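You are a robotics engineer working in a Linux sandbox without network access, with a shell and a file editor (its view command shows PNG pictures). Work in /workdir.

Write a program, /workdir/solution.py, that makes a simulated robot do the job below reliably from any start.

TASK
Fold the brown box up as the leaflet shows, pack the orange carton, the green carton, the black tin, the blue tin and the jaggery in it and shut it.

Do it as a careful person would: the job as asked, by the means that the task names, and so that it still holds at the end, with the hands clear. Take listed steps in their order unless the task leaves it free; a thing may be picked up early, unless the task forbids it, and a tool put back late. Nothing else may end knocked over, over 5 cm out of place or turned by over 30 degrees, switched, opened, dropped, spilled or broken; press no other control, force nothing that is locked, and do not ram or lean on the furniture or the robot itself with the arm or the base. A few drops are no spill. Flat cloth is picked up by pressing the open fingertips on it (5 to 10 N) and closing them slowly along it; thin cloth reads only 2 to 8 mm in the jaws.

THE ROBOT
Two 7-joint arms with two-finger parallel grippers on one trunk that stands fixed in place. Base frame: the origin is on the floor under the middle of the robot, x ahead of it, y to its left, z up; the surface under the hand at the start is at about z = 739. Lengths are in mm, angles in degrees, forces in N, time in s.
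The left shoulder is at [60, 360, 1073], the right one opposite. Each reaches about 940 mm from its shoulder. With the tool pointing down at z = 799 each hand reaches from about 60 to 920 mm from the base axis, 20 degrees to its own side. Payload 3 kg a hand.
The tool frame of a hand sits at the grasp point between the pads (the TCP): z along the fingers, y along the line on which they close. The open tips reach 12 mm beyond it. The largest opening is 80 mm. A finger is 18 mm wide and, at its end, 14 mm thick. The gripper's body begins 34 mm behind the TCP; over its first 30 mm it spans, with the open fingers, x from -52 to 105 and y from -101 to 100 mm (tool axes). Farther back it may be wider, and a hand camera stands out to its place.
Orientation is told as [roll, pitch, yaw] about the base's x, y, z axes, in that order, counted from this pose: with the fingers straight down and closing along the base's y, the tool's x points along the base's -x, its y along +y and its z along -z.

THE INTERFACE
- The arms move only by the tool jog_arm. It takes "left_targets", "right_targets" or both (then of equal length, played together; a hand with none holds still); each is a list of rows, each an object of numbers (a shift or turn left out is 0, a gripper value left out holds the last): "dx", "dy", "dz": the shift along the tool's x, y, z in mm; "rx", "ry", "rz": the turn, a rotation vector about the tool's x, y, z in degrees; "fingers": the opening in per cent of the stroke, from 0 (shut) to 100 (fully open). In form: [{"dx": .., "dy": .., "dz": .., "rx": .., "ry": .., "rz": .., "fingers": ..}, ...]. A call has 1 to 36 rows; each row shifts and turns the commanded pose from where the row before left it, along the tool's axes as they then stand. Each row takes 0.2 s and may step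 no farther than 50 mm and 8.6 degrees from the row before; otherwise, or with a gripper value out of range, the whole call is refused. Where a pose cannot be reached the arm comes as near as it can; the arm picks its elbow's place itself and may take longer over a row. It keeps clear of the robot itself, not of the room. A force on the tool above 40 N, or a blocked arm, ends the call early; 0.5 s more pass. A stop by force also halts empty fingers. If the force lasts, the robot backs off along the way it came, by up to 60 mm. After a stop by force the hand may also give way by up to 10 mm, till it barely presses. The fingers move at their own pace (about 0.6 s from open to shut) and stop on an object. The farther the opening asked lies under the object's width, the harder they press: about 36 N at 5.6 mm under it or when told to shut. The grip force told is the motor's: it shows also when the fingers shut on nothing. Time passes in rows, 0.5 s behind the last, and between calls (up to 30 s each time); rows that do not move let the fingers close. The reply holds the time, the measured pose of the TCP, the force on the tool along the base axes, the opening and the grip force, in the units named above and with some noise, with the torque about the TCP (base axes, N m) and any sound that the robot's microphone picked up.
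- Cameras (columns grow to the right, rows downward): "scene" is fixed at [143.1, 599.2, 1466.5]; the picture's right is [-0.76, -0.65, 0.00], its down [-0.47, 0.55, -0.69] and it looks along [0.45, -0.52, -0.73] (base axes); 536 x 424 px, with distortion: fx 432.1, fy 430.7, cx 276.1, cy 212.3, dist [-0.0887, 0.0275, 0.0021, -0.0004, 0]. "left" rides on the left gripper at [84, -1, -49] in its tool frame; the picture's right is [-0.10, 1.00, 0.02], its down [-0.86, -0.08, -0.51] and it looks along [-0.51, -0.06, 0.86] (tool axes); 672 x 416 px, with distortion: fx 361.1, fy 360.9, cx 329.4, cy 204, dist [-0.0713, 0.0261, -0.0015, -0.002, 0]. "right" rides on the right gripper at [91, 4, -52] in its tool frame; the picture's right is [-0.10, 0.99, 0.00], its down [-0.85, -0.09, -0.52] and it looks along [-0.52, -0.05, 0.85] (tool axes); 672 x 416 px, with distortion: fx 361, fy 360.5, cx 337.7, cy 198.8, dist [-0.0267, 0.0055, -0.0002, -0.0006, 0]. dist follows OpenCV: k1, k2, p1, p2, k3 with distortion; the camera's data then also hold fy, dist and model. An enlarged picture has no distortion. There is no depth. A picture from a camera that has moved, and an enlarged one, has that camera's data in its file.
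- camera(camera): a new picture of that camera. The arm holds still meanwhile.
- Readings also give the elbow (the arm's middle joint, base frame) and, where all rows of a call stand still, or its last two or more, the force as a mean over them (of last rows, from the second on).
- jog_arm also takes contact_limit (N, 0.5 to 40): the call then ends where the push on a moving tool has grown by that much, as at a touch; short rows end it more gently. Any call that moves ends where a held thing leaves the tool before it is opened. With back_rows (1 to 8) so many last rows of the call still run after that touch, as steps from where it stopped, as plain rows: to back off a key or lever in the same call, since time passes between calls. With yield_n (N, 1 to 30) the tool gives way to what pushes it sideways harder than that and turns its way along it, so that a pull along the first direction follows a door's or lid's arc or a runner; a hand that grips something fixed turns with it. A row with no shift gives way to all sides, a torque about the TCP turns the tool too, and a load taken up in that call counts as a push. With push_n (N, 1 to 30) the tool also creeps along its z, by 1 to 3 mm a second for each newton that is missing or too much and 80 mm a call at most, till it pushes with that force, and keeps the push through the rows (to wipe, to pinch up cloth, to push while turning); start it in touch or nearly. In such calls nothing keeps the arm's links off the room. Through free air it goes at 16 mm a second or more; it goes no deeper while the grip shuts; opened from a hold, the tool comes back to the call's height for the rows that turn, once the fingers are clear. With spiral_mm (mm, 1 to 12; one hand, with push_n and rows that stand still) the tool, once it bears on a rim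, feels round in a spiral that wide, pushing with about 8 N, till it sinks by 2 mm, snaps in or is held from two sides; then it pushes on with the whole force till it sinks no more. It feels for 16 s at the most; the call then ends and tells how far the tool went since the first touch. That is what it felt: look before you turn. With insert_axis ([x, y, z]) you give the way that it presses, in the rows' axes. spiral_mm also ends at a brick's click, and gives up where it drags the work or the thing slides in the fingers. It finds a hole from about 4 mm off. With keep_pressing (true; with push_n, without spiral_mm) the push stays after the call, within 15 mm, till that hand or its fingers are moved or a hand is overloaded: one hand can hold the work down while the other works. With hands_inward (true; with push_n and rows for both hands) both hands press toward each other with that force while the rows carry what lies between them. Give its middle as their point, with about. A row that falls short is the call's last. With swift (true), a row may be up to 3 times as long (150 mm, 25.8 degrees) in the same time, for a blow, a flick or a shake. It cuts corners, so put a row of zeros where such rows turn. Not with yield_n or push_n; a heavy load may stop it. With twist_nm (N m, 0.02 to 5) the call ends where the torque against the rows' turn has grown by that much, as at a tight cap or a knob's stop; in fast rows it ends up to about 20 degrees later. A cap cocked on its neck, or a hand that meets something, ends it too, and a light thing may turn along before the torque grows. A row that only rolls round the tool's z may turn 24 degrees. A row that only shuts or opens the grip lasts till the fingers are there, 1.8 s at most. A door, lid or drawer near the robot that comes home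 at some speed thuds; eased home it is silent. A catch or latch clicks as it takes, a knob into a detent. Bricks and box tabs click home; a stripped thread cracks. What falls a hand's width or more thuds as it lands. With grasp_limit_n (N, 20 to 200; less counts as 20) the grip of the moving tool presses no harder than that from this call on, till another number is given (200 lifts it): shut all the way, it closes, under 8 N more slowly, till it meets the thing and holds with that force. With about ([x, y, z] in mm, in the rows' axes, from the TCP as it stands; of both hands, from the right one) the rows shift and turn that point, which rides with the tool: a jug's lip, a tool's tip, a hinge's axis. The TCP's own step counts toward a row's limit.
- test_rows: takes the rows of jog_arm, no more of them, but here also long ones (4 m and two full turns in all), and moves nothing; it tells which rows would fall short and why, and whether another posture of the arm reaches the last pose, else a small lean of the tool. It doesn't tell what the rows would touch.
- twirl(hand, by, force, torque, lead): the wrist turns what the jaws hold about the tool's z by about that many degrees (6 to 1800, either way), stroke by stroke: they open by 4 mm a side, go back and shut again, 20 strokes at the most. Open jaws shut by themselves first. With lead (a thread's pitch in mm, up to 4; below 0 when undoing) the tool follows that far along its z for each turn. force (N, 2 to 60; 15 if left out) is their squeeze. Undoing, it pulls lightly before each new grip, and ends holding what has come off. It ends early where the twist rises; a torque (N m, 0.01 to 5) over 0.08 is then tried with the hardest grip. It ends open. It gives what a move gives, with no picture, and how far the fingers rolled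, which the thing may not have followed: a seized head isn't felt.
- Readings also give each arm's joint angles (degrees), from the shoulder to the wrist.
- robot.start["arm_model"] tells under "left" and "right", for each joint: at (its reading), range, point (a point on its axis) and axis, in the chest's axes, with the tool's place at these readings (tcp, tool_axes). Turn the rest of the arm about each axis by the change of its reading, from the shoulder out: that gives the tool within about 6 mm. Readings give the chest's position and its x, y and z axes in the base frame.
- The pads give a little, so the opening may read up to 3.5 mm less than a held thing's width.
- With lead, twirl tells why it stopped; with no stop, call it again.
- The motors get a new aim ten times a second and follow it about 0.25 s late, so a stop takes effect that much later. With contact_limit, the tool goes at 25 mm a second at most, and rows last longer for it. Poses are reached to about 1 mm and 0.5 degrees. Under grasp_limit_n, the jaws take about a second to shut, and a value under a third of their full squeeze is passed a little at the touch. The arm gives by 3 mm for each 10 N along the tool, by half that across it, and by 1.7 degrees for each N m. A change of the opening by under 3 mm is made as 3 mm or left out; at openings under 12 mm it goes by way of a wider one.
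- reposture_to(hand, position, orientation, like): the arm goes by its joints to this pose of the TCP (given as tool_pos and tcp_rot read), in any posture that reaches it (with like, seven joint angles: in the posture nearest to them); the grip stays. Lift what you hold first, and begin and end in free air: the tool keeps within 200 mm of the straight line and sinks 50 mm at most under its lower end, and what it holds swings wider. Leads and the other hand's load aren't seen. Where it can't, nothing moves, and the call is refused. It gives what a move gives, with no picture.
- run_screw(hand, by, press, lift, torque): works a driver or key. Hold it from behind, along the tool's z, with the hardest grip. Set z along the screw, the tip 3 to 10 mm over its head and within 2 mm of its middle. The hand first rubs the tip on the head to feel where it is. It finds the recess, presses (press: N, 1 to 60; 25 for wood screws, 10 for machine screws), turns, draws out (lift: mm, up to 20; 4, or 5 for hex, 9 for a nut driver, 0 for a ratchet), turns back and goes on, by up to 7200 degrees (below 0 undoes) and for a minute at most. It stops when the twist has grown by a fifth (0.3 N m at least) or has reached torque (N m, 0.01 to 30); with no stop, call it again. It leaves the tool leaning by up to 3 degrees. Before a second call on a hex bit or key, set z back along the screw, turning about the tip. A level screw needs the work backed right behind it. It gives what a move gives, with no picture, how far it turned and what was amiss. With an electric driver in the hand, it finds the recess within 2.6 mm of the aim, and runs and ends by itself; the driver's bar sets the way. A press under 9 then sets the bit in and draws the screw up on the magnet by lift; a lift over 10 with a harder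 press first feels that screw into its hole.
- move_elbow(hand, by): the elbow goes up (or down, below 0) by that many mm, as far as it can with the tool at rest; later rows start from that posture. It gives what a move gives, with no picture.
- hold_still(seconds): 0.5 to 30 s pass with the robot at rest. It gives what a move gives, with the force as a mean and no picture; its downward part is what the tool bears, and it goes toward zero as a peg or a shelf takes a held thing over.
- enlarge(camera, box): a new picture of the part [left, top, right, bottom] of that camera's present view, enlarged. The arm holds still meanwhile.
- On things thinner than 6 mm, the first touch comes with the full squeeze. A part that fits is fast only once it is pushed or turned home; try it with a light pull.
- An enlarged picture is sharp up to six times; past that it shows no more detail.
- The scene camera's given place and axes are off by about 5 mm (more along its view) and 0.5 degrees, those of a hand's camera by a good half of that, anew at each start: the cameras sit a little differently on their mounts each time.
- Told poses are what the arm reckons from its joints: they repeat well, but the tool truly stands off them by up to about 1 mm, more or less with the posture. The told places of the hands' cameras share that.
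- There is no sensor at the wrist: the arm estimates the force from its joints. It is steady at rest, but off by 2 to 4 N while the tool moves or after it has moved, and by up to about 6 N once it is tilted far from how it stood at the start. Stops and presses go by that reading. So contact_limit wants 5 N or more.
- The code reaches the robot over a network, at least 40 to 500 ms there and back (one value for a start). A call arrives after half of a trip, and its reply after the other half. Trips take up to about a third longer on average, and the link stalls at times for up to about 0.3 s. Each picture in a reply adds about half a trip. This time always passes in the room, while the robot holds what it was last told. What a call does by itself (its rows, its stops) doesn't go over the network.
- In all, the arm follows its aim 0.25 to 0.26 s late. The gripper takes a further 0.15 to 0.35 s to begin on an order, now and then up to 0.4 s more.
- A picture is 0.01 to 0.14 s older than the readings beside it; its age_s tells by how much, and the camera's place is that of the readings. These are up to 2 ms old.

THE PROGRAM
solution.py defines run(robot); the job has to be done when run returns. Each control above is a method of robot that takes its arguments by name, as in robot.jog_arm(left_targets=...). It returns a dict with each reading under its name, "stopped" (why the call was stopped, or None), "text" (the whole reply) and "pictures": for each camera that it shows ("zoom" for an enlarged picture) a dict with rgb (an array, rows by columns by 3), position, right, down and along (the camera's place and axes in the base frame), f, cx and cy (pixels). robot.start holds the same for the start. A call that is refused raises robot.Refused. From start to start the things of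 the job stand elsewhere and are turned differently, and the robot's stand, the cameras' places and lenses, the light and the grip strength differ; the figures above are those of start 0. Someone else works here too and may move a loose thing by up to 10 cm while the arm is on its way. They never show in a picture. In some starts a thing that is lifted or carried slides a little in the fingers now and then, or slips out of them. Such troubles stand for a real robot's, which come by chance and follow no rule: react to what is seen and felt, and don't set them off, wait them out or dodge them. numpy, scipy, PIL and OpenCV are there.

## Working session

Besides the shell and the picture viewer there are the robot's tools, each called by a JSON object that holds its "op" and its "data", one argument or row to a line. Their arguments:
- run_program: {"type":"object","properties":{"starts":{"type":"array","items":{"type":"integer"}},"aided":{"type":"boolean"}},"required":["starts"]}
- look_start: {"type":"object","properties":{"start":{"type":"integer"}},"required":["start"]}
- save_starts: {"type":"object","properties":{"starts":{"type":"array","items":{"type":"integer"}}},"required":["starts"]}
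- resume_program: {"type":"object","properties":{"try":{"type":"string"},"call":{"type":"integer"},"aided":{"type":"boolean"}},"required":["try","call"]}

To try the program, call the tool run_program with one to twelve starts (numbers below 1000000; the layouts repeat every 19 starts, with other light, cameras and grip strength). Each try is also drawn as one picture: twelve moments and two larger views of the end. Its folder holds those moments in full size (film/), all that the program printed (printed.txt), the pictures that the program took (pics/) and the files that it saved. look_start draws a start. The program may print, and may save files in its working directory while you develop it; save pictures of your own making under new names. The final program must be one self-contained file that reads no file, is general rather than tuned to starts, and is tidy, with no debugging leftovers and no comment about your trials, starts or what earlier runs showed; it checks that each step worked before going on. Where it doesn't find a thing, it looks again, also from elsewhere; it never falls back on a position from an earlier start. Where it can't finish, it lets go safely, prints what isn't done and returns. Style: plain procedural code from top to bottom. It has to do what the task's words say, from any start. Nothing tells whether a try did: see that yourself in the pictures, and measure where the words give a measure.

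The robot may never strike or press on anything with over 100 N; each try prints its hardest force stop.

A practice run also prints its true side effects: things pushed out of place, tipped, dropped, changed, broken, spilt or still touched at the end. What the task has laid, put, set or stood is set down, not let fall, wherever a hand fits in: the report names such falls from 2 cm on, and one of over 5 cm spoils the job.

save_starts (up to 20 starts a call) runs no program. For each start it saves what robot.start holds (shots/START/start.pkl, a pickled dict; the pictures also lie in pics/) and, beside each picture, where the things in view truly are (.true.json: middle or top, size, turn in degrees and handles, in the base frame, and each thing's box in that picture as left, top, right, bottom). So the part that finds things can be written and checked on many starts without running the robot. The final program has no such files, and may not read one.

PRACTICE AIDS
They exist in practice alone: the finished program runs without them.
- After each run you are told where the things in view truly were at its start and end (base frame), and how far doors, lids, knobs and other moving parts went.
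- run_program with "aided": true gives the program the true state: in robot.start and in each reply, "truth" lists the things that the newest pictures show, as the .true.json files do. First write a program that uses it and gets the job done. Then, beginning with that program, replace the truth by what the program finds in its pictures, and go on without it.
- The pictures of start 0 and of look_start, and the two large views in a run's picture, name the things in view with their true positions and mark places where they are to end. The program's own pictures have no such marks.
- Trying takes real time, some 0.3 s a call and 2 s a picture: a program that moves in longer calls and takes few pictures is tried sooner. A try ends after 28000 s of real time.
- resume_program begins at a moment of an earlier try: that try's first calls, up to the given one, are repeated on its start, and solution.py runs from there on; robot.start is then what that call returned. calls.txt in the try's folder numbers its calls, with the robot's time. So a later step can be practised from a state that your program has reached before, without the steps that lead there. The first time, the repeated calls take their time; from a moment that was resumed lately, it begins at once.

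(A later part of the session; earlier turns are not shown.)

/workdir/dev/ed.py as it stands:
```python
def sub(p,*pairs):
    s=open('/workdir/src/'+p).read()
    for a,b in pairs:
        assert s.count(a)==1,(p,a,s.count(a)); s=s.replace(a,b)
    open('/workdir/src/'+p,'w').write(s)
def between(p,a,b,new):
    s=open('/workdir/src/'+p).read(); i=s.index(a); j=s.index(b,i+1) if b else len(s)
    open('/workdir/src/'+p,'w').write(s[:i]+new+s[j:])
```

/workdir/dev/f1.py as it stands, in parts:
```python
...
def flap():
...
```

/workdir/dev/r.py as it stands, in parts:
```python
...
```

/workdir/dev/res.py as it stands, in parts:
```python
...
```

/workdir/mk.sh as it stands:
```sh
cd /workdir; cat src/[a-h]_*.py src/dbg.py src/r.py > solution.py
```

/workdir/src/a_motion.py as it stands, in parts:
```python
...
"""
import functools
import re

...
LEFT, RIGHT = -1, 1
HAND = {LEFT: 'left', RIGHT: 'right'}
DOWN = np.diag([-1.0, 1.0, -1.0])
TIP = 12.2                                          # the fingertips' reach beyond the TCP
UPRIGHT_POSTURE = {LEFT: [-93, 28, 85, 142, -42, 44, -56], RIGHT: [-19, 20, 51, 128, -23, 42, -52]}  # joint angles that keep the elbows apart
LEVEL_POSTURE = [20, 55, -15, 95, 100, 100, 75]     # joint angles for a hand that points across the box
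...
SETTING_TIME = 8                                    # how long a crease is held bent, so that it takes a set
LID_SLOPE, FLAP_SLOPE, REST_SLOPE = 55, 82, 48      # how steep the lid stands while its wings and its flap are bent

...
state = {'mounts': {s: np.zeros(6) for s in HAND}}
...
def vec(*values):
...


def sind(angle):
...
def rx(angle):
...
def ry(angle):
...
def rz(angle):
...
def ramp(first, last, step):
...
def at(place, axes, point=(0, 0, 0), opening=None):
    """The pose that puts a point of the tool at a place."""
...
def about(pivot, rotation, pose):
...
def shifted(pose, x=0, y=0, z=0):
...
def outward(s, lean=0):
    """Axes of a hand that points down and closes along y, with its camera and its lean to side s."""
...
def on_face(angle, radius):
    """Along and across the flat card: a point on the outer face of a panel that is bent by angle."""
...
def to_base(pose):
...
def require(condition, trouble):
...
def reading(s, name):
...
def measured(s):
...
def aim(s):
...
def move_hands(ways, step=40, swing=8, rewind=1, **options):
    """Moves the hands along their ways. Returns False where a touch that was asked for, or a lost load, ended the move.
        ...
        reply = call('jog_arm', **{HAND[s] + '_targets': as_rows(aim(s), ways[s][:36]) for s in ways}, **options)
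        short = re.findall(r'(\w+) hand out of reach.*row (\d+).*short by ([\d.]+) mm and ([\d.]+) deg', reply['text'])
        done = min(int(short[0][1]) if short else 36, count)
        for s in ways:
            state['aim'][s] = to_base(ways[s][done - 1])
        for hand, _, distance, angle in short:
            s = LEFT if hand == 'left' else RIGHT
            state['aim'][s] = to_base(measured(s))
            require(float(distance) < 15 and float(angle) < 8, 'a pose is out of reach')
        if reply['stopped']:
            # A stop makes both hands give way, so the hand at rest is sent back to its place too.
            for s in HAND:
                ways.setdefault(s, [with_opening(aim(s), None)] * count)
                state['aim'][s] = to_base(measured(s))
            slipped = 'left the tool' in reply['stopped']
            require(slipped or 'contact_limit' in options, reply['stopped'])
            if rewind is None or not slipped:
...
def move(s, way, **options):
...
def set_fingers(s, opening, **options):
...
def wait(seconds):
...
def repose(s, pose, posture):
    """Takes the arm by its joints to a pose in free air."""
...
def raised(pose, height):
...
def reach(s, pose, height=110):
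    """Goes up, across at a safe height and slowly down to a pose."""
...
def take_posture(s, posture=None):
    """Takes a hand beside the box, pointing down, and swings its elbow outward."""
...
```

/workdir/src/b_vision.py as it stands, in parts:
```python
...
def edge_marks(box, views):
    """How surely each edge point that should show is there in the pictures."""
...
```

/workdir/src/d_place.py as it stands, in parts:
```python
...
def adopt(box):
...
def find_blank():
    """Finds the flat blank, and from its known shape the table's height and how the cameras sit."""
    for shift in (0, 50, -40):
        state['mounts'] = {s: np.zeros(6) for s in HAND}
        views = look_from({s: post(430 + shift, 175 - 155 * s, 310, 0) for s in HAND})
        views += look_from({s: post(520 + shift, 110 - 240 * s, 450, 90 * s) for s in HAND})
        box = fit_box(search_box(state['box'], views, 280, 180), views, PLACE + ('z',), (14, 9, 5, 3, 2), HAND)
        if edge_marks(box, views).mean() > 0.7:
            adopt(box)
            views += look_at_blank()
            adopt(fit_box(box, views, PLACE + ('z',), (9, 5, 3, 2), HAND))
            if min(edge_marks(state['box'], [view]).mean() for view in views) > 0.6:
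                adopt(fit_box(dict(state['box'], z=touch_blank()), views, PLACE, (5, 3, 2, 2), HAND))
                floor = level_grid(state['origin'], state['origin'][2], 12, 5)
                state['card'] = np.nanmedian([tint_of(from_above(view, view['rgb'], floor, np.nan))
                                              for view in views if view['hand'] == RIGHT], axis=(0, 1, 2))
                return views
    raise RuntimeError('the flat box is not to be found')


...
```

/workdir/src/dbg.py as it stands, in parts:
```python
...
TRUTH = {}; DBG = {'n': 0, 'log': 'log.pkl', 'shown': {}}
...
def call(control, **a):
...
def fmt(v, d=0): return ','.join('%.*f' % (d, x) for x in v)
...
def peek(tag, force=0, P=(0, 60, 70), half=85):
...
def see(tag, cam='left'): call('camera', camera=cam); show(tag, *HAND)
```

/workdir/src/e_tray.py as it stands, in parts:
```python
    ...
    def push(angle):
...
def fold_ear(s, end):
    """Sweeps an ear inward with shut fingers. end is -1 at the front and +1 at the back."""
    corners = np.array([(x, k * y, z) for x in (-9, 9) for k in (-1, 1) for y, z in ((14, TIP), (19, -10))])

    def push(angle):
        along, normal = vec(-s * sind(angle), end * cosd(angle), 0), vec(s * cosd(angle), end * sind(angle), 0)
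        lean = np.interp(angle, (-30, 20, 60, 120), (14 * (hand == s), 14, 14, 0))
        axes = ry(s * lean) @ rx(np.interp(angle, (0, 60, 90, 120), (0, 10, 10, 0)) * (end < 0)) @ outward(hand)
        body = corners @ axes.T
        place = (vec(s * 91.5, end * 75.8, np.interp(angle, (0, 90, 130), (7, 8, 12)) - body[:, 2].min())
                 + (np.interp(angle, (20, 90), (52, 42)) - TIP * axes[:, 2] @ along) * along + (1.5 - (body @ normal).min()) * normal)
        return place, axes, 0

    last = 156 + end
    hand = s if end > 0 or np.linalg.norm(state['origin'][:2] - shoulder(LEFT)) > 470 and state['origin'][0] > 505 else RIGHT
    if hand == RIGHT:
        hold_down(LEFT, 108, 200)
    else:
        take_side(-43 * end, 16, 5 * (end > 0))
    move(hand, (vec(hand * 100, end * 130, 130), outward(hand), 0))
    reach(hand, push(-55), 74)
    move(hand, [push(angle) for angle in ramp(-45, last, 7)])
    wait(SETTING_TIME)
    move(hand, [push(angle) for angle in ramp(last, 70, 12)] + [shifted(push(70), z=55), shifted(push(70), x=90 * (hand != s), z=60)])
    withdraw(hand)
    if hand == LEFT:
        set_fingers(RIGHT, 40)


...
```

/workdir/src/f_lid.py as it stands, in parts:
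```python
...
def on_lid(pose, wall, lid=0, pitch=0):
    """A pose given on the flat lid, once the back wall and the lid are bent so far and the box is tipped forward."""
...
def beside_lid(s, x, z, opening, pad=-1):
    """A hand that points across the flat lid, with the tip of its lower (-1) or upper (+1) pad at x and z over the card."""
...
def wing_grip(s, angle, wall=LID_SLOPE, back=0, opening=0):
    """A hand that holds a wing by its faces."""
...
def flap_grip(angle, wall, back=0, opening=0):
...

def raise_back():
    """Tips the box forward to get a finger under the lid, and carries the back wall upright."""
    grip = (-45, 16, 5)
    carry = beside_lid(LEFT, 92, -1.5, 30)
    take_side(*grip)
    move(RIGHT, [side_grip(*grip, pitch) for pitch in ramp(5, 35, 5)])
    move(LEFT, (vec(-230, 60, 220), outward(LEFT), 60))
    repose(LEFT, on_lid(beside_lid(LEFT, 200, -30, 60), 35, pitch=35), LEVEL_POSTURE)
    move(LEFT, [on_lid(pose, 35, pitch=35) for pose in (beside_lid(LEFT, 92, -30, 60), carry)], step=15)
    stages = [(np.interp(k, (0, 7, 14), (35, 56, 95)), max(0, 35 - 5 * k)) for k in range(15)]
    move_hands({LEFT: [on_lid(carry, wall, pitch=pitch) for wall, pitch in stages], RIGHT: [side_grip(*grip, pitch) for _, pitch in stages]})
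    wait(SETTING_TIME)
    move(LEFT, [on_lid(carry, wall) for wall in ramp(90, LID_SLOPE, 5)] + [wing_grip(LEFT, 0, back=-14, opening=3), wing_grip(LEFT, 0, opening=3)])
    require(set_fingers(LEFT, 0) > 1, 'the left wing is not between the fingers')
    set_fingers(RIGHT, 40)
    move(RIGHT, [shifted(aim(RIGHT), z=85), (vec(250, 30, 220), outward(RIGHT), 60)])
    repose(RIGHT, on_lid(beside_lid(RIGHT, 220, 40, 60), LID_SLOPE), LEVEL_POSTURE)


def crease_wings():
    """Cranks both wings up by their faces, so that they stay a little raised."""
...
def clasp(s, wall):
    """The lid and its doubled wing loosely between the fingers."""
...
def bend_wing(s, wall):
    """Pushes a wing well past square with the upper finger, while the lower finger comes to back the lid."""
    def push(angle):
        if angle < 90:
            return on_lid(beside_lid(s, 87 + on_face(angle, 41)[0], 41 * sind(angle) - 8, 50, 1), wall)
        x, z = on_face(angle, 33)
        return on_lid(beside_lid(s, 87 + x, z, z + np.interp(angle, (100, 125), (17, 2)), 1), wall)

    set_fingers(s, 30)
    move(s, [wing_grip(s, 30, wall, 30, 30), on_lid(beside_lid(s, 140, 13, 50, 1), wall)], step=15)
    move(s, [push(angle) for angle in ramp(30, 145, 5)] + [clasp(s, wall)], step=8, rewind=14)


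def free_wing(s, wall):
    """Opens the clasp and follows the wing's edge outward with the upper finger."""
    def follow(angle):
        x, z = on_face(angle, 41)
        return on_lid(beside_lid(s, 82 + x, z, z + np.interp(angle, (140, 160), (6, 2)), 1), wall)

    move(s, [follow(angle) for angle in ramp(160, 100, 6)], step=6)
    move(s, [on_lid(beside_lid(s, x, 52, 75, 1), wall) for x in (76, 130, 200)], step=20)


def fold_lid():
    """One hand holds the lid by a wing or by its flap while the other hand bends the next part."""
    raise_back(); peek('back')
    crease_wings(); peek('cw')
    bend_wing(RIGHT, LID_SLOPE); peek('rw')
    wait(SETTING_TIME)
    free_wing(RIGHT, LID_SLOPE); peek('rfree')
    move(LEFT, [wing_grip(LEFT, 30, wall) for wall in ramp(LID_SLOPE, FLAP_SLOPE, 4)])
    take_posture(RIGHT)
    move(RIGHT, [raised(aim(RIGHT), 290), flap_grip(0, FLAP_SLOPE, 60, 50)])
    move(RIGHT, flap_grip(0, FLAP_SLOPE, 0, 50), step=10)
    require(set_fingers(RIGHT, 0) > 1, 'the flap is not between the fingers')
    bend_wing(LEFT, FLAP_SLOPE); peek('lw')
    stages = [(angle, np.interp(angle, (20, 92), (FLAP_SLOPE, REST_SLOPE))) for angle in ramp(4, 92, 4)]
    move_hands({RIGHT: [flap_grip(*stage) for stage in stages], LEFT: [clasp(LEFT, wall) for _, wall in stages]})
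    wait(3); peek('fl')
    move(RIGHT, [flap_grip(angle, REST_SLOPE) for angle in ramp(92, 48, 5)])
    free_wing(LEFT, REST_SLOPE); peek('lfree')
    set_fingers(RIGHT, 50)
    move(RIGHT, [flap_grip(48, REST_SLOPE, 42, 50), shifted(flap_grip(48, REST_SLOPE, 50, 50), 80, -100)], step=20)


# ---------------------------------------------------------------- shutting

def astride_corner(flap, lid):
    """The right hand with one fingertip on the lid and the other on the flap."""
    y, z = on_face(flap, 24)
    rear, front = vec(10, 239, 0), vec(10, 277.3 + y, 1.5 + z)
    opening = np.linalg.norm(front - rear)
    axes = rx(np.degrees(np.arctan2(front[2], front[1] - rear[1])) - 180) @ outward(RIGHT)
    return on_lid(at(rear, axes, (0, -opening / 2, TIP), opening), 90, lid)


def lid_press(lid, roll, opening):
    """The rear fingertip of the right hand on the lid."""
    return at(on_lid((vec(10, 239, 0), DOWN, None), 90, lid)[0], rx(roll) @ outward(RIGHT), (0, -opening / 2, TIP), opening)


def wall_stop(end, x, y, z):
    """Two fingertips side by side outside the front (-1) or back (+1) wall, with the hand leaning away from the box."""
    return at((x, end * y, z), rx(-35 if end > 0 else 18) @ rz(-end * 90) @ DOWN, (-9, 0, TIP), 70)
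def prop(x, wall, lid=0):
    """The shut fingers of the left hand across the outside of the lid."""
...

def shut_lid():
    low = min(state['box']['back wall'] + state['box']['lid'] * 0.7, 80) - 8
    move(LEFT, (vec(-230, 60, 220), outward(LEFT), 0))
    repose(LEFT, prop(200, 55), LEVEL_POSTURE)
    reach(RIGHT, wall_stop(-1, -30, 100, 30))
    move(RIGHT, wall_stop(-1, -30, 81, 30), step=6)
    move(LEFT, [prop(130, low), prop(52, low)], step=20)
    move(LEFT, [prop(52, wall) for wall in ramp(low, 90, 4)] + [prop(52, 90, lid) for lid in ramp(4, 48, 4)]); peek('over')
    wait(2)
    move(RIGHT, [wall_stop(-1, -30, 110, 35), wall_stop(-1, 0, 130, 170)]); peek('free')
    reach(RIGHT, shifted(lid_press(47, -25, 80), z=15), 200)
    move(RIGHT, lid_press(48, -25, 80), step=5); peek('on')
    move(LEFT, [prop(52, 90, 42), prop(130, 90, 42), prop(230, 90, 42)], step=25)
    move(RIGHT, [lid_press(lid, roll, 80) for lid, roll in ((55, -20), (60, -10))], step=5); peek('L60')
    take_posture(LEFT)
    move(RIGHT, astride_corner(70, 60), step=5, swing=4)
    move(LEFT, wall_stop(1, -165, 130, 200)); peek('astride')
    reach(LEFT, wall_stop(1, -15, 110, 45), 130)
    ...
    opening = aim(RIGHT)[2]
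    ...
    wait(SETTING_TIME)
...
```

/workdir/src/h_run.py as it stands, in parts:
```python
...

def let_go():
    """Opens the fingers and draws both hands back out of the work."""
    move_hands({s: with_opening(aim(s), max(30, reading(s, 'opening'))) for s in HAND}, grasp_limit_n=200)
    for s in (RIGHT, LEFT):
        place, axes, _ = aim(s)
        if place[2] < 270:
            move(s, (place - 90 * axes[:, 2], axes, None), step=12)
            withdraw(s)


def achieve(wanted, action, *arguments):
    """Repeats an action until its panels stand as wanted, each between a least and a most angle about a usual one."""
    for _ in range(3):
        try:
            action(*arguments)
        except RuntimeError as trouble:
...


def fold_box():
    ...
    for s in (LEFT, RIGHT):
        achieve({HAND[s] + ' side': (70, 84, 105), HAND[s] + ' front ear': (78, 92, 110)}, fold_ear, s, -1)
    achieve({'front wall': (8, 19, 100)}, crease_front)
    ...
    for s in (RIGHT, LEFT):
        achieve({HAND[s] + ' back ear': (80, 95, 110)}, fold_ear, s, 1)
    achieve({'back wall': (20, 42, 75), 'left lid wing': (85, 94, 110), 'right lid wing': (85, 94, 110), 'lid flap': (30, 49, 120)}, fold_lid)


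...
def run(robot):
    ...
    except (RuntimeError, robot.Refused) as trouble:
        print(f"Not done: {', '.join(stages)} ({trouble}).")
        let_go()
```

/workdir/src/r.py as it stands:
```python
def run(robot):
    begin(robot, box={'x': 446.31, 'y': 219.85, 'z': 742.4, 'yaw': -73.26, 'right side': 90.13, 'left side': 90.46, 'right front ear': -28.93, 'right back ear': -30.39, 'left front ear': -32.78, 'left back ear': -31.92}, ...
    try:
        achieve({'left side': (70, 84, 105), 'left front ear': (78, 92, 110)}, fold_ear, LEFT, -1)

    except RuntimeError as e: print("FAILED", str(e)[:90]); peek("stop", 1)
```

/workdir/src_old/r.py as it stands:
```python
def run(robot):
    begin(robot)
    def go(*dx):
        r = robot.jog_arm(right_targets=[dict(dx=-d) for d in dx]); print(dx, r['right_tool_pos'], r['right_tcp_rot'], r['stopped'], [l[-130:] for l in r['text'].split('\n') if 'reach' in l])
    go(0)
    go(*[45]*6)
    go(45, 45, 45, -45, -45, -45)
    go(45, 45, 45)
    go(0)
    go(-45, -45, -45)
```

```bash
cd /workdir/dev; python - <<'E'
from ed import *
sub('a_motion.py',("float(distance) < 15 and float(angle) < 8","float(distance) < 15 and float(angle) < 12"),
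 ("LID_SLOPE, FLAP_SLOPE, REST_SLOPE = 55, 82, 48      # how steep the lid stands while its wings and its flap are bent","LID_SLOPE = 55                                      # how steep the lid stands while its wings are bent"))
sub('e_tray.py',("    last = 156 + end\n","    first, last = min(state['box'][f'{HAND[s]} {END[end]} ear'], 0) - 20, 156 + end\n"),("push(-55), 74","push(first), 72"),("ramp(-45, last, 7)","ramp(first, last, 7)"),
 ('"""Sweeps an ear inward with shut fingers. end is -1 at the front and +1 at the back."""','"""Sweeps an ear inward with shut fingers."""'))
sub('a_motion.py',("HAND = {LEFT: 'left', RIGHT: 'right'}\n","HAND = {LEFT: 'left', RIGHT: 'right'}\nFRONT, BACK = -1, 1\nEND = {FRONT: 'front', BACK: 'back'}\n"))
sub('f_lid.py',("41 * sind(angle) - 8, 50, 1)","41 * sind(angle) - np.interp(angle, (45, 90), (16, 8)), 50, 1)"),("beside_lid(s, 140, 13, 50, 1)","beside_lid(s, 142, -3, 50, 1)"),("ramp(30, 145, 5)","ramp(20, 145, 5)"),
 ("    move(s, [on_lid(beside_lid(s, x, 52, 75, 1), wall) for x in (76, 130, 200)], step=20)\n","    for x in (76, 200):\n        move(s, on_lid(beside_lid(s, x, 54, 75, 1), wall), step=20); peek('free%d' % x)\n"))
between('f_lid.py','def fold_lid():','# ---------------------------------------------------------------- shutting','''def fold_lid():
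    """One hand holds the lid by a wing or by its flap while the other hand bends the next part."""
    def crank_flap(first, last):
        stages = np.linspace(first, last, abs(last[0] - first[0]) // 4)
        move_hands({RIGHT: [flap_grip(*stage) for stage in stages], LEFT: [clasp(LEFT, wall) for _, wall in stages]})

    # The flap's angle, and the back wall's at which the right hand reaches the flap.
    flat, bent, rested = (0, 82), (92, 48), (48, 64)
    raise_back(); peek('back')
    crease_wings(); peek('cw')
    bend_wing(RIGHT, LID_SLOPE); peek('rw')
    wait(SETTING_TIME)
    free_wing(RIGHT, LID_SLOPE)
    move(LEFT, [wing_grip(LEFT, 30, wall) for wall in ramp(LID_SLOPE, flat[1], 4)])
    take_posture(RIGHT)
    move(RIGHT, [raised(aim(RIGHT), 290), flap_grip(*flat, 60, 50)])
    move(RIGHT, flap_grip(*flat, 0, 50), step=10)
    require(set_fingers(RIGHT, 0) > 1, 'the flap is not between the fingers')
    bend_wing(LEFT, flat[1]); peek('lw')
    crank_flap(flat, bent)
    wait(3); peek('fl')
    crank_flap(bent, rested); peek('fr')
    free_wing(LEFT, rested[1])
    set_fingers(RIGHT, 70)
    move(RIGHT, [flap_grip(*rested, 42, 70), shifted(flap_grip(*rested, 50, 70), 80, -60)], step=10)


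def rebend_wing(s):
    """Bends a wing once more, while the other hand holds the lid by the other wing from above."""
    def grip(wall, back=0, opening=0):
        pose = at((-s * 87, 202, 24), rx(-35) @ rz(90) @ DOWN, (0, 0, TIP + back), opening)
        return on_lid(about((-s * 87, 0, 1.5), ry(s * (state['box'][HAND[-s] + ' lid wing'] - 90)), pose), wall)

    slope = state['box']['back wall']
    require(state['box'][HAND[-s] + ' lid wing'] > 70, 'neither wing stands')
    level_hand(s, on_lid(beside_lid(s, 220, 40, 60), LID_SLOPE))
    reach(-s, grip(slope, 45, 40), 200)
    move(-s, grip(slope, 0, 40), step=10)
    require(set_fingers(-s, 0) > 1, 'the wing is not between the fingers')
    move(-s, [grip(wall) for wall in ramp(slope, LID_SLOPE, 3)]); peek('held')
    bend_wing(s, LID_SLOPE); peek('rebent')
    wait(2 * SETTING_TIME)
    free_wing(s, LID_SLOPE)
    move(-s, [grip(wall) for wall in ramp(LID_SLOPE, slope, 3)])
    set_fingers(-s, 40)
    move(-s, grip(slope, 100, 40), step=20)


''')
sub('f_lid.py',("def raise_back():",'''def level_hand(s, pose):
    move(s, (vec(s * 240, 45, 220), outward(s), pose[2]))
    repose(s, pose, LEVEL_POSTURE)


def raise_back():'''),
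("""    move(LEFT, (vec(-230, 60, 220), outward(LEFT), 60))
    repose(LEFT, on_lid(beside_lid(LEFT, 200, -30, 60), 35, pitch=35), LEVEL_POSTURE)
""","    level_hand(LEFT, on_lid(beside_lid(LEFT, 200, -30, 60), 35, pitch=35))\n"),
("""    move(RIGHT, [shifted(aim(RIGHT), z=85), (vec(250, 30, 220), outward(RIGHT), 60)])
    repose(RIGHT, on_lid(beside_lid(RIGHT, 220, 40, 60), LID_SLOPE), LEVEL_POSTURE)
""","""    move(RIGHT, shifted(aim(RIGHT), z=85))
    level_hand(RIGHT, on_lid(beside_lid(RIGHT, 220, 40, 60), LID_SLOPE))
"""),
("""    move(LEFT, (vec(-230, 60, 220), outward(LEFT), 0))
    repose(LEFT, prop(200, 55), LEVEL_POSTURE)
""","    level_hand(LEFT, prop(200, 55))\n"))
between('h_run.py','def let_go():','def achieve(','''def let_go():
    """Sets down what is held and draws both hands back out of the work, the one that pinches the card last."""
    for s in sorted(HAND, key=lambda s: -reading(s, 'opening')):
        opening = reading(s, 'opening')
        state['aim'][s] = to_base(measured(s))
        if opening > 30 and reading(s, 'finger_force') > 8:
            move(s, shifted(aim(s), z=15 - aim(s)[0][2]), step=5, rewind=None, contact_limit=8)
        place, axes, _ = aim(s)
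        if opening > 1:
            set_fingers(s, opening + 25 if axes[2, 2] < -0.8 else 80, grasp_limit_n=200)
        if place[2] < 270:
            move(s, (place - 110 * axes[:, 2], axes, None), step=8)


''')
sub('h_run.py',("fold_ear, s, -1)","fold_ear, s, FRONT)"),("fold_ear, s, 1)","fold_ear, s, BACK)"),
("'left lid wing': (85, 94, 110), 'right lid wing': (85, 94, 110), 'lid flap': (30, 49, 120)}, fold_lid)\n","""'left lid wing': (15, 94, 120), 'right lid wing': (15, 94, 120), 'lid flap': (30, 49, 120)}, fold_lid)
    for s in HAND:
        if state['box'][HAND[s] + ' lid wing'] < 90:
            achieve({HAND[s] + ' lid wing': (89, 95, 120)}, rebend_wing, s)
"""),
("""({trouble}).")
        let_go()
""","""({trouble}).")
        with contextlib.suppress(RuntimeError, robot.Refused):
            let_go()
"""))
sub('a_motion.py',("import functools\n","import contextlib\nimport functools\n"))
sub('d_place.py',("""        if edge_marks(box, views).mean() > 0.7:
            return adopt(box)""","""        if edge_marks(box, views).mean() > 0.62:
            return adopt(box)"""))
E
cd ..; : > src/r.py; sh mk.sh;  OMP_NUM_THREADS=1 python dev/dry.py ALL "fold_box(); achieve({}, rebend_wing, 1); achieve({}, rebend_wing, -1)"; cd dev; python logs.py 69 0 "range(418,440)" | cut -c1-100; python logs.py 74 17 "range(444,452)" | cut -c1-100
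```

```text
(473, 160, -76) LSLFE gap  28(5,7) lim 31l4
(448, 216, -76) 
(512, 202, -86) LSLFE gap  13(8,8) lim  7l4[-46 -62  23] [92 43 27] | cw gap  47(8,8) lim  5r7
(499, 160, -77) LSLFE gap  29(5,7) lim 36l4
(436, 189, -75) LSLFE gap  28(5,7) lim 24l4
(444, 157, -75) LSLFE gap  28(5,7) lim 26l4
(532, 174, -78) LSLFE gap  13(8,8) lim  8l4[-46 -62  23] [92 43 27]
(529, 207, -85) LSLFE gap  13(8,8) lim  9l4[-46 -62  23] [91 43 27] | cw gap  49(8,8) lim  0r7 SHORT r 6
(444, 189, -72) LSLFE gap  28(5,7) lim 24l4
(448, 216, -73) LSLFE gap  29(5,7) lim 25l4
418 : l(-64.2,1.7,145.9)F(-2,-4,2)g0.0 r(9.9,-32.9,154.5)F(-1,-0,2)g79.9
419 : l(-242.4,12.9,154.9)F(-1,-2,1)g0.0 r(10.0,-32.7,154.9)F(-0,-1,1)g79.9
420 : l(-242.2,12.9,154.8)F(-1,-3,0)g0.0 r(9.4,-52.9,126.6)F(-0,-0,2)g79.9
421 : l(-222.9,97.1,170.3)F(-2,-4,2)g79.9 r(9.4,-52.8,126.6)F(-1,0,1)g79.9
422 : l(-223.8,97.1,169.6)F(-1,-2,-0)g79.9 r(9.4,-52.9,126.5)F(-1,0,1)g79.9
423 : l(-223.7,96.9,169.5)F(-0,-3,-0)g79.9 r(9.9,-41.0,121.5)F(0,-2,2)g53.3
424 : l(-165.2,144.6,204.8)F(-2,-2,-0)g69.9 r(10.1,-41.0,121.7)F(-1,-1,1)g52.9
425 : l(-14.6,123.8,129.3)F(-1,0,1)g69.9 r(10.4,-41.1,121.1)F(1,-0,0)g53.3
426 : l(-14.5,124.9,50.6)F(-1,-2,0)g69.9 r(10.0,-41.1,121.1)F(0,-0,1)g52.9
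427 : l(-15.3,95.0,50.3)F(-2,3,1)g69.9 r(9.6,-41.6,121.6)F(-1,-2,1)g53.3
428 : l(-14.9,95.4,50.6)F(-2,5,0)g69.9 r(9.0,-39.4,112.8)F(-1,-6,3)g38.9
429 : l(-14.8,95.1,50.5)F(-2,4,0)g69.9 r(9.3,-46.8,95.5)F(2,-5,2)g38.9
430 : l(-14.9,95.0,50.5)F(-2,4,0)g69.9 r(9.2,-49.4,89.0)F(1,-5,1)g38.9
431 : l(-14.7,95.1,50.5)F(-2,4,1)g69.9 r(9.6,-50.6,81.9)F(1,-6,1)g38.9
432 : l(-14.5,93.8,50.1)F(-2,0,1)g69.9 r(9.9,-48.1,66.7)F(-0,-0,2)g38.5
433 : l(-14.6,93.9,50.1)F(-2,-0,1)g69.9 r(9.8,-48.4,66.7)F(-0,-0,2)g38.5
434 : l(-165.1,144.9,204.8)F(-1,0,1)g69.9 r(9.9,-48.5,66.3)F(-1,-1,1)g38.5
435 : l(-164.9,145.1,204.7)F(-2,0,1)g69.9 r(9.7,-48.8,128.6)F(-1,-1,1)g38.5
436 : l(-165.0,145.3,204.6)F(-2,0,0)g69.9 r(242.9,-15.6,169.3)F(-0,-1,-0)g79.9
437 : l(-165.1,145.2,204.7)F(-2,-0,0)g69.9 r(243.3,-15.7,169.0)F(0,-1,-1)g79.9
438 : l(-164.9,145.1,204.8)F(-2,-0,-0)g69.9 r(140.2,50.1,280.1)F(1,-1,-1)g79.9
439 : l(-165.0,145.1,230.4)F(-3,-0,-0)g69.9 r(140.1,50.1,279.9)F(0,-2,-1)g79.9
444 : l(-65.6,5.0,154.6)F(-3,10,31)g0.0 r(-0.3,-142.2,178.6)F(-1,0,-1)g70.1
445 : l(-66.0,4.7,154.5)F(-1,10,28)g0.0 r(9.9,-31.5,200.3)F(-1,1,-1)g80.0
446 : l(-66.0,4.6,154.4)F(-2,10,27)g0.0 r(9.9,-31.4,171.0)F(-2,2,-1)g80.0
447 : l(-65.4,2.9,150.4)F(-2,5,17)g0.0 r(9.4,-29.6,160.8)F(-2,5,12)g79.7
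448 : l(-241.6,12.5,153.9)F(2,-1,1)g0.0 r(9.5,-29.1,160.8)F(-1,6,12)g80.0
449 : l(-241.8,12.0,154.3)F(2,0,3)g0.0 r(8.8,-46.3,142.4)F(-2,11,21)g80.0
450 : l(-239.5,6.4,170.1)F(1,1,0)g80.0 r(8.7,-46.3,142.4)F(-0,9,25)g80.0
451 : l(-240.2,7.2,169.7)F(0,2,-0)g80.0 r(8.5,-46.0,142.0)F(0,9,24)g80.0
```

```bash
cd /workdir/dev; python - <<'E'
from ed import *
sub('f_lid.py',("""    move(LEFT, [prop(52, wall) for wall in ramp(low, 90, 4)] + [prop(52, 90, lid) for lid in ramp(4, 48, 4)]); peek('over')
""","""    rise = [prop(52, wall) for wall in ramp(low, 90, 4)]
    move(LEFT, rise)
    if not move(LEFT, [prop(52, 90, lid) for lid in ramp(4, 48, 4)], contact_limit=14):
        move(LEFT, rise[::-1], step=12)
        raise RuntimeError('a wing meets a side wall')
"""),("def shut_lid():\n","def shut_lid():\n    square_wings()\n"),
("# ---------------------------------------------------------------- shutting\n","""def square_wings():
    for s in HAND:
        if state['box'][HAND[s] + ' lid wing'] < 90:
            achieve({HAND[s] + ' lid wing': (90, 95, 120)}, rebend_wing, s)


# ---------------------------------------------------------------- shutting
"""))
sub('h_run.py',("""    for s in HAND:
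        if state['box'][HAND[s] + ' lid wing'] < 90:
            achieve({HAND[s] + ' lid wing': (89, 95, 120)}, rebend_wing, s)
""","    square_wings()\n"))
E
cd ..; python dev/res.py 74 17 236 <<'E'
DBG['peek']=1
achieve({'back wall': (20, 42, 75), 'left lid wing': (15, 94, 120), 'right lid wing': (15, 94, 120), 'lid flap': (30, 49, 120)}, fold_lid)
for s in HAND: achieve({HAND[s] + ' lid wing': (50, 95, 120)}, rebend_wing, s)
E
```

```text
(no output)
```

{"op": "resume_program", "data": {
  "try": "074_start17",
  "call": 237,
  "aided": true
}}

```text
start 17: the program ran to its end; ended at 730 s after 104 calls; force stops 0; side effects: none; picture: runs/076_start17/film.png
truly, at the start (base frame, mm): brown box middle [589.0, 204.0, 746.0], turned -102.0 degrees; orange carton middle [617.0, -193.0, 762.0], turned -96.0 degrees; brown box inside top [591.0, 204.0, 747.0], turned -102.0 degrees; green carton middle [539.0, -198.0, 762.0], turned -75.0 degrees; black tin middle [533.0, -90.0, 763.0], turned -23.0 degrees; blue tin middle [625.0, -89.0, 763.0], turned 32.0 degrees; jaggery middle [556.0, -31.0, 763.0], turned 14.0 degrees; brown box right front ear middle [462.0, 112.0, 746.0], turned to -0.0 degrees (shut 90.0, open 0.0); brown box front wall middle [487.0, 226.0, 746.0], turned to -0.0 degrees (shut 90.0, open 0.0); remedy board middle [567.0, -115.0, 748.0], turned -173.0 degrees; brown box wall top middle [460.0, 232.0, 746.0], turned to -0.0 degrees (shut 90.0, open 0.0); brown box right side middle [565.0, 90.0, 746.0], turned to 0.0 degrees (shut 90.0, open 0.0); brown box inner wall middle [432.0, 238.0, 746.0], turned to -0.0 degrees (shut 90.0, open 0.0); brown box left front ear middle [511.0, 340.0, 746.0], turned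 to -0.0 degrees (shut 90.0, open 0.0); brown box right back ear middle [667.0, 69.0, 746.0], turned to 0.0 degrees (shut 90.0, open 0.0); brown box back wall middle [691.0, 183.0, 746.0], turned to -0.0 degrees (shut 90.0, open 0.0)
truly, at the end (base frame, mm): brown box middle [530.0, 206.0, 746.0], turned -86.0 degrees; orange carton middle [617.0, -193.0, 762.0], turned -96.0 degrees; brown box inside top [531.0, 206.0, 747.0], turned -86.0 degrees; green carton middle [539.0, -198.0, 762.0], turned -75.0 degrees; black tin middle [533.0, -90.0, 763.0], turned -23.0 degrees; blue tin middle [625.0, -89.0, 763.0], turned 32.0 degrees; jaggery middle [556.0, -31.0, 763.0], turned 14.0 degrees; brown box left lid wing middle [687.0, 303.0, 843.0], turned to 94.6 degrees (shut 90.0, open 0.0); brown box right lid wing middle [699.0, 134.0, 843.0], turned to 99.3 degrees (shut 90.0, open 0.0); brown box right side middle [536.0, 115.0, 771.0], turned to 90.7 degrees (shut 90.0, open 0.0); brown box lid flap middle [759.0, 222.0, 895.0], turned to 48.8 degrees (shut 90.0, open 0.0); brown box left side middle [523.0, 296.0, 771.0], turned to 91.5 degrees (shut 90.0, open 0.0); brown box right back ear middle [608.0, 148.0, 770.0], turned to 93.3 degrees (shut 90.0, open 0.0); brown box left back ear middle [599.0, 274.0, 770.0], turned to 94.0 degrees (shut 90.0, open 0.0); brown box lid middle [703.0, 218.0, 826.0], turned to -0.8 degrees (shut 90.0, open 0.0); brown box wall top middle [454.0, 200.0, 796.0], turned to 83.1 degrees (shut 90.0, open 0.0)
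truly, parts that move: brown box right front ear turns from 90 (shut) to 0 (open) degrees: -0 at the start, -59.8 to 153.8 on the way, 89.6 at the end; brown box front wall turns from 90 (shut) to 0 (open) degrees: -0 at the start, -0 to 90.6 on the way, 89.5 at the end; brown box wall top turns from 90 (shut) to 0 (open) degrees: -0 at the start, -0 to 98.3 on the way, 83.1 at the end; brown box right side turns from 90 (shut) to 0 (open) degrees: 0 at the start, 0 to 155 on the way, 90.7 at the end; brown box inner wall turns from 90 (shut) to 0 (open) degrees: -0 at the start, -0 to 109.3 on the way, 96.1 at the end; brown box left front ear turns from 90 (shut) to 0 (open) degrees: -0 at the start, -60.2 to 155 on the way, 89.6 at the end; brown box right back ear turns from 90 (shut) to 0 (open) degrees: 0 at the start, -59.7 to 159 on the way, 93.3 at the end; brown box back wall turns from 90 (shut) to 0 (open) degrees: -0 at the start, -2.2 to 74.7 on the way, 41 at the end
17 back: l(-122.1,166.3,124.1)F(3,0,2)g2.8 r(232.4,106.8,162.3)F(-2,-2,0)g59.8 box(0,0,2)y-0t0 RFE=90 RS=91 WT=83 IW=96 FW=90 RBE=94 LFE=90 LS=92 BW=54 LID=1 LBE=94 RW=1
23 cw: l(-117.6,151.7,133.3)F(-3,-0,2)g2.5 r(117.9,151.1,134.5)F(2,-1,0)g2.8 box(-1,-1,2)y-1t0 BW=53 LW=30 LID=2 RW=29
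27 rw: l(-123.6,152.7,133.3)F(-9,1,-2)g2.5 r(62.6,160.8,125.7)F(9,-3,2)g14.6 box(-22,-13,13)y-10t7 BW=54 LW=43 LID=1 RW=53
31 free76: l(-116.6,152.0,133.5)F(1,-0,2)g2.5 r(88.7,150.0,131.6)F(-2,-0,0)g75.0 box(-33,-25,23)y-20t13 LW=52 LID=2 RW=36
33 free200: l(-116.7,152.2,133.5)F(0,1,1)g2.5 r(212.1,149.8,131.6)F(-1,-0,4)g75.3 box(1,0,2)y-0t0 BW=53 LW=29 LID=1
43 lw: l(-58.8,94.1,146.9)F(-3,0,2)g13.6 r(28.9,111.5,227.9)F(3,-0,1)g2.8 box(11,-9,4)y-0t2 BW=74 LW=163 LID=7 FL=1
46 fl: l(-57.7,174.2,114.2)F(-2,-1,1)g13.6 r(28.1,189.1,168.2)F(2,0,-0)g2.8 box(1,-2,3)y-1t1 BW=45 LW=165 LID=4 FL=91
48 fr: l(-57.1,139.3,135.8)F(3,0,1)g13.6 r(27.8,154.5,207.1)F(-1,3,-3)g2.8 box(4,-3,3)y-1t1 BW=60 LID=5 FL=48
51 free76: l(-88.0,130.6,139.9)F(2,1,1)g75.3 r(27.7,154.8,207.2)F(-1,1,-1)g2.8 box(5,-5,4)y-0t1 BW=59 LW=96 LID=4
53 free200: l(-212.0,131.0,140.2)F(2,-1,-0)g75.3 r(27.5,154.8,207.2)F(-2,-0,-2)g2.8 box(6,-6,4)y-0t1 BW=60 LID=3 FL=49
66 t647 box 530,206,-86 m0.76 err 0,1,-0,-0 FW=98/90 BW=41 LW=95 RW=34 FL=48
  retry: neither wing stands
67 trouble: l(-144.1,56.1,279.7)F(-1,3,0)g80.0 r(135.7,56.4,279.8)F(-0,1,-2)g80.0 box(1,-0,2)y0t0 BW=40 LID=0
72 t654 box 530,206,-86 m0.76 err 0,1,-0,-0 FW=98/90 LW=95
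80 held: l(-84.4,126.6,126.9)F(-1,2,-2)g2.8 r(232.1,106.4,162.8)F(-1,1,-1)g60.1 box(-0,-1,2)y0t0 BW=53 LW=94 LID=1
84 rebent: l(-85.7,126.6,126.9)F(-2,2,-0)g2.8 r(59.3,158.7,126.9)F(4,-1,1)g13.3 box(-4,-4,3)y-1t1 RBE=93 LW=97 RW=165
88 free76: l(-84.2,126.6,127.0)F(-1,2,-0)g2.8 r(88.3,149.6,132.5)F(-1,-0,0)g75.3 box(1,-2,3)y1t1 BW=51 LW=94 LID=3 RW=99
90 free200: l(-84.3,126.6,127.0)F(-0,1,1)g2.8 r(212.3,150.6,132.4)F(-2,1,1)g75.3 BW=52
104 t729 box 530,206,-86 m0.75 err -0,0,-0,-0 FW=99/90 RW=99
```

```bash
cd /workdir; sed -n '256,263p' runs/076_start17/calls.txt; python dev/res.py 74 17 236 <<'E'
DBG['peek']=1; s,wall=RIGHT,LID_SLOPE
state['aim'][LEFT]=to_base(wing_grip(LEFT,30))
def push(angle):
    if angle < 90:
        return on_lid(beside_lid(s, 87 + on_face(angle, 41)[0], 41 * sind(angle) - np.interp(angle, (45, 90), (16, 8)), 50, 1), wall)
    x, z = on_face(angle, 33)
    return on_lid(beside_lid(s, 87 + x, z, z + np.interp(angle, (100, 125), (17, 2)), 1), wall)
set_fingers(s, 30)
move(s, [wing_grip(s, 30, wall, 30, 30), on_lid(beside_lid(s, 142, -3, 50, 1), wall)], step=15); see('pre','right')
for a in (20,35,50,65,80,95,110): move(s,[push(max(20,a-10)),push(max(20,a-5)),push(a)],step=8); call('camera',camera='right'); peek('a%d'%a)
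E
```

```text
256 547.4 s jog_arm
257 552.6 s jog_arm
258 558.1 s hold_still
259 561.0 s jog_arm
260 561.1 s enlarge
261 562.3 s jog_arm
262 564.4 s jog_arm
263 571.0 s jog_arm
```

{"op": "resume_program", "data": {
  "try": "076_start17",
  "call": 260,
  "aided": true
}}

```text
start 17: the program ran to its end; ended at 574 s after 25 calls; force stops 0; side effects: remedy box lid is still touched; remedy box left dust is still touched; remedy box hangs over the edge; picture: runs/077_start17/film.png
truly, at the start (base frame, mm): brown box middle [589.0, 204.0, 746.0], turned -102.0 degrees; orange carton middle [617.0, -193.0, 762.0], turned -96.0 degrees; brown box inside top [591.0, 204.0, 747.0], turned -102.0 degrees; green carton middle [539.0, -198.0, 762.0], turned -75.0 degrees; black tin middle [533.0, -90.0, 763.0], turned -23.0 degrees; blue tin middle [625.0, -89.0, 763.0], turned 32.0 degrees; jaggery middle [556.0, -31.0, 763.0], turned 14.0 degrees; brown box right front ear middle [462.0, 112.0, 746.0], turned to -0.0 degrees (shut 90.0, open 0.0); brown box front wall middle [487.0, 226.0, 746.0], turned to -0.0 degrees (shut 90.0, open 0.0); remedy board middle [567.0, -115.0, 748.0], turned -173.0 degrees; brown box wall top middle [460.0, 232.0, 746.0], turned to -0.0 degrees (shut 90.0, open 0.0); brown box right side middle [565.0, 90.0, 746.0], turned to 0.0 degrees (shut 90.0, open 0.0); brown box inner wall middle [432.0, 238.0, 746.0], turned to -0.0 degrees (shut 90.0, open 0.0); brown box left front ear middle [511.0, 340.0, 746.0], turned to -0.0 degrees (shut 90.0, open 0.0); brown box right back ear middle [667.0, 69.0, 746.0], turned to 0.0 degrees (shut 90.0, open 0.0); brown box back wall middle [691.0, 183.0, 746.0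], turned to -0.0 degrees (shut 90.0, open 0.0)
truly, at the end (base frame, mm): brown box middle [517.0, 233.0, 761.0], turned -99.0 degrees; orange carton middle [617.0, -193.0, 762.0], turned -96.0 degrees; brown box inside top [518.0, 232.0, 762.0], turned -99.0 degrees; green carton middle [539.0, -198.0, 762.0], turned -75.0 degrees; black tin middle [533.0, -90.0, 763.0], turned -23.0 degrees; blue tin middle [625.0, -89.0, 763.0], turned 32.0 degrees; jaggery middle [556.0, -31.0, 763.0], turned 14.0 degrees; brown box left lid wing middle [675.0, 325.0, 855.0], turned to 46.0 degrees (shut 90.0, open 0.0); brown box right lid wing middle [644.0, 127.0, 887.0], turned to 36.0 degrees (shut 90.0, open 0.0); brown box lid middle [668.0, 224.0, 861.0], turned to 1.4 degrees (shut 90.0, open 0.0); brown box lid flap middle [723.0, 228.0, 938.0], turned to 0.1 degrees (shut 90.0, open 0.0); brown box left back ear middle [600.0, 286.0, 775.0], turned to 94.4 degrees (shut 90.0, open 0.0); brown box right back ear middle [580.0, 163.0, 796.0], turned to 94.0 degrees (shut 90.0, open 0.0); brown box back wall middle [610.0, 220.0, 781.0], turned to 53.7 degrees (shut 90.0, open 0.0); brown box left side middle [532.0, 325.0, 771.0], turned to 91.5 degrees (shut 90.0, open 0.0); brown box right side middle [503.0, 148.0, 800.0], turned to 90.7 degrees (shut 90.0, open 0.0)
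truly, parts that move: brown box right front ear turns from 90 (shut) to 0 (open) degrees: -0 at the start, -0 to -0 on the way, -0 at the end; brown box front wall turns from 90 (shut) to 0 (open) degrees: -0 at the start, -0 to 89.5 on the way, 89.5 at the end; brown box wall top turns from 90 (shut) to 0 (open) degrees: -0 at the start, -0 to 83 on the way, 83 at the end; brown box right side turns from 90 (shut) to 0 (open) degrees: 0 at the start, 0 to 91.1 on the way, 90.7 at the end; brown box inner wall turns from 90 (shut) to 0 (open) degrees: -0 at the start, -0 to 96.1 on the way, 96.1 at the end; brown box left front ear turns from 90 (shut) to 0 (open) degrees: -0 at the start, -0 to -0 on the way, -0 at the end; brown box right back ear turns from 90 (shut) to 0 (open) degrees: 0 at the start, 0 to 94.3 on the way, 94 at the end; brown box back wall turns from 90 (shut) to 0 (open) degrees: -0 at the start, -2.2 to 53.7 on the way, 53.7 at the end
3 pre: l(-117.2,152.2,133.6)F(1,1,-1)g2.5 r(153.1,187.6,107.9)F(-1,-1,-1)g49.9 box(1,0,2)y-0t0 RW=29 LW=30 LID=1 LBE=94 RBE=94 BW=53 LS=92 RS=91
7 a20: l(-117.3,152.2,133.5)F(1,1,-1)g2.5 r(137.8,186.5,107.6)F(-1,-1,2)g49.9
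10 a35: l(-117.6,152.1,133.6)F(-0,1,-0)g2.5 r(133.5,179.2,113.0)F(-0,0,1)g49.9 box(0,-2,3)y-1t1 RW=33
13 a50: l(-117.5,152.2,133.6)F(-0,1,-1)g2.5 r(126.7,171.7,118.5)F(0,1,-1)g49.9 box(-4,-6,6)y-4t3 RW=35 LW=34
16 a65: l(-117.7,152.1,133.5)F(-1,0,-1)g2.5 r(117.9,164.3,122.7)F(2,1,1)g49.9 box(-9,-9,9)y-7t5 RW=37 LW=37
19 a80: l(-118.1,152.1,133.6)F(-3,0,0)g2.5 r(108.6,159.7,126.1)F(1,-1,1)g49.9 box(-15,-14,13)y-10t7 RW=39 LW=41
22 a95: l(-118.6,152.1,133.6)F(-2,1,0)g2.5 r(98.1,157.4,127.1)F(3,-1,1)g49.9 box(-21,-17,16)y-13t9 RW=38 LW=45 BW=54
25 a110: l(-120.2,152.3,133.8)F(-5,1,-0)g2.5 r(91.0,156.1,128.7)F(5,-2,-1)g43.1 box(-23,-17,17)y-13t9 RW=36 LW=46
```

```bash
cd /workdir; python dev/res.py 74 17 236 <<'E'
s,wall=RIGHT,LID_SLOPE
state['aim'][LEFT]=to_base(wing_grip(LEFT,30))
def push(angle,off,tilt):
    x,z=on_face(angle,41)[0],41*sind(angle)
    return on_lid(about((s*(87+x),0,1.5+z),ry(-s*tilt),beside_lid(s, 87 + x, z-off, 50, 1)), wall)
set_fingers(s, 30)
move(s, [wing_grip(s, 30, wall, 30, 30)], step=15)
for off,tilt in ((6,0),(6,12),(10,0),(10,12),(13,12),(2,0),(2,12),(-1,12)):
    move(s,on_lid(beside_lid(s, 142, 13, 50, 1), wall),step=15)
    move(s,[push(a,off,tilt) for a in ramp(25,75,5)],step=8); call('camera',camera='scene')
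    print(off,tilt,'RW %d LW %d tilt %.0f F %s'%(TRUTH['brown box right lid wing']['now'],TRUTH['brown box left lid wing']['now'],TRUTH['brown box']['tilt'],fmt(reading(1,'ft_force'))))
    move(s,[push(a,off,tilt) for a in ramp(75,25,5)],step=8)
E
```

```text
(no output)
```

{"op": "resume_program", "data": {
  "try": "076_start17",
  "call": 260,
  "aided": true
}}

```text
start 17: the program ran to its end; ended at 619 s after 34 calls; force stops 0; side effects: remedy box left dust is still touched; picture: runs/078_start17/film.png
truly, at the start (base frame, mm): brown box middle [589.0, 204.0, 746.0], turned -102.0 degrees; orange carton middle [617.0, -193.0, 762.0], turned -96.0 degrees; brown box inside top [591.0, 204.0, 747.0], turned -102.0 degrees; green carton middle [539.0, -198.0, 762.0], turned -75.0 degrees; black tin middle [533.0, -90.0, 763.0], turned -23.0 degrees; blue tin middle [625.0, -89.0, 763.0], turned 32.0 degrees; jaggery middle [556.0, -31.0, 763.0], turned 14.0 degrees; brown box right front ear middle [462.0, 112.0, 746.0], turned to -0.0 degrees (shut 90.0, open 0.0); brown box front wall middle [487.0, 226.0, 746.0], turned to -0.0 degrees (shut 90.0, open 0.0); remedy board middle [567.0, -115.0, 748.0], turned -173.0 degrees; brown box wall top middle [460.0, 232.0, 746.0], turned to -0.0 degrees (shut 90.0, open 0.0); brown box right side middle [565.0, 90.0, 746.0], turned to 0.0 degrees (shut 90.0, open 0.0); brown box inner wall middle [432.0, 238.0, 746.0], turned to -0.0 degrees (shut 90.0, open 0.0); brown box left front ear middle [511.0, 340.0, 746.0], turned to -0.0 degrees (shut 90.0, open 0.0); brown box right back ear middle [667.0, 69.0, 746.0], turned to 0.0 degrees (shut 90.0, open 0.0); brown box back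 wall middle [691.0, 183.0, 746.0], turned to -0.0 degrees (shut 90.0, open 0.0)
truly, at the end (base frame, mm): brown box middle [531.0, 214.0, 749.0], turned -89.0 degrees; orange carton middle [617.0, -193.0, 762.0], turned -96.0 degrees; brown box inside top [533.0, 214.0, 750.0], turned -89.0 degrees; green carton middle [539.0, -198.0, 762.0], turned -75.0 degrees; black tin middle [533.0, -90.0, 763.0], turned -23.0 degrees; blue tin middle [625.0, -89.0, 763.0], turned 32.0 degrees; jaggery middle [556.0, -31.0, 763.0], turned 14.0 degrees; brown box left lid wing middle [675.0, 323.0, 855.0], turned to 33.0 degrees (shut 90.0, open 0.0); brown box right lid wing middle [676.0, 118.0, 862.0], turned to 40.2 degrees (shut 90.0, open 0.0); brown box lid middle [683.0, 219.0, 849.0], turned to 1.2 degrees (shut 90.0, open 0.0); brown box lid flap middle [738.0, 222.0, 926.0], turned to 0.1 degrees (shut 90.0, open 0.0); brown box left back ear middle [603.0, 279.0, 771.0], turned to 94.4 degrees (shut 90.0, open 0.0); brown box right back ear middle [605.0, 153.0, 776.0], turned to 94.2 degrees (shut 90.0, open 0.0); brown box back wall middle [625.0, 216.0, 769.0], turned to 52.9 degrees (shut 90.0, open 0.0); brown box left side middle [530.0, 306.0, 771.0], turned to 91.5 degrees (shut 90.0, open 0.0); brown box right side middle [532.0, 124.0, 777.0], turned to 90.7 degrees (shut 90.0, open 0.0)
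truly, parts that move: brown box right front ear turns from 90 (shut) to 0 (open) degrees: -0 at the start, -0 to -0 on the way, -0 at the end; brown box front wall turns from 90 (shut) to 0 (open) degrees: -0 at the start, -0 to -0 on the way, -0 at the end; brown box wall top turns from 90 (shut) to 0 (open) degrees: -0 at the start, -0 to -0 on the way, -0 at the end; brown box right side turns from 90 (shut) to 0 (open) degrees: 0 at the start, 0 to 90.7 on the way, 90.7 at the end; brown box inner wall turns from 90 (shut) to 0 (open) degrees: -0 at the start, -0 to -0 on the way, -0 at the end; brown box left front ear turns from 90 (shut) to 0 (open) degrees: -0 at the start, -0 to -0 on the way, -0 at the end; brown box right back ear turns from 90 (shut) to 0 (open) degrees: 0 at the start, 0 to 94.2 on the way, 94.2 at the end; brown box back wall turns from 90 (shut) to 0 (open) degrees: -0 at the start, -0 to 53.1 on the way, 52.9 at the end
6 0 RW 73 LW 30 tilt 0 F 1,-3,3
6 12 RW 73 LW 31 tilt 1 F 0,-3,1
10 0 RW 73 LW 31 tilt 1 F -0,-3,2
10 12 RW 71 LW 32 tilt 2 F -0,-4,2
13 12 RW 68 LW 33 tilt 2 F -1,-2,-0
2 0 RW 70 LW 33 tilt 2 F 1,-1,2
2 12 RW 71 LW 34 tilt 3 F 0,-2,-0
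-1 12 RW 71 LW 35 tilt 3 F 1,-3,1
```

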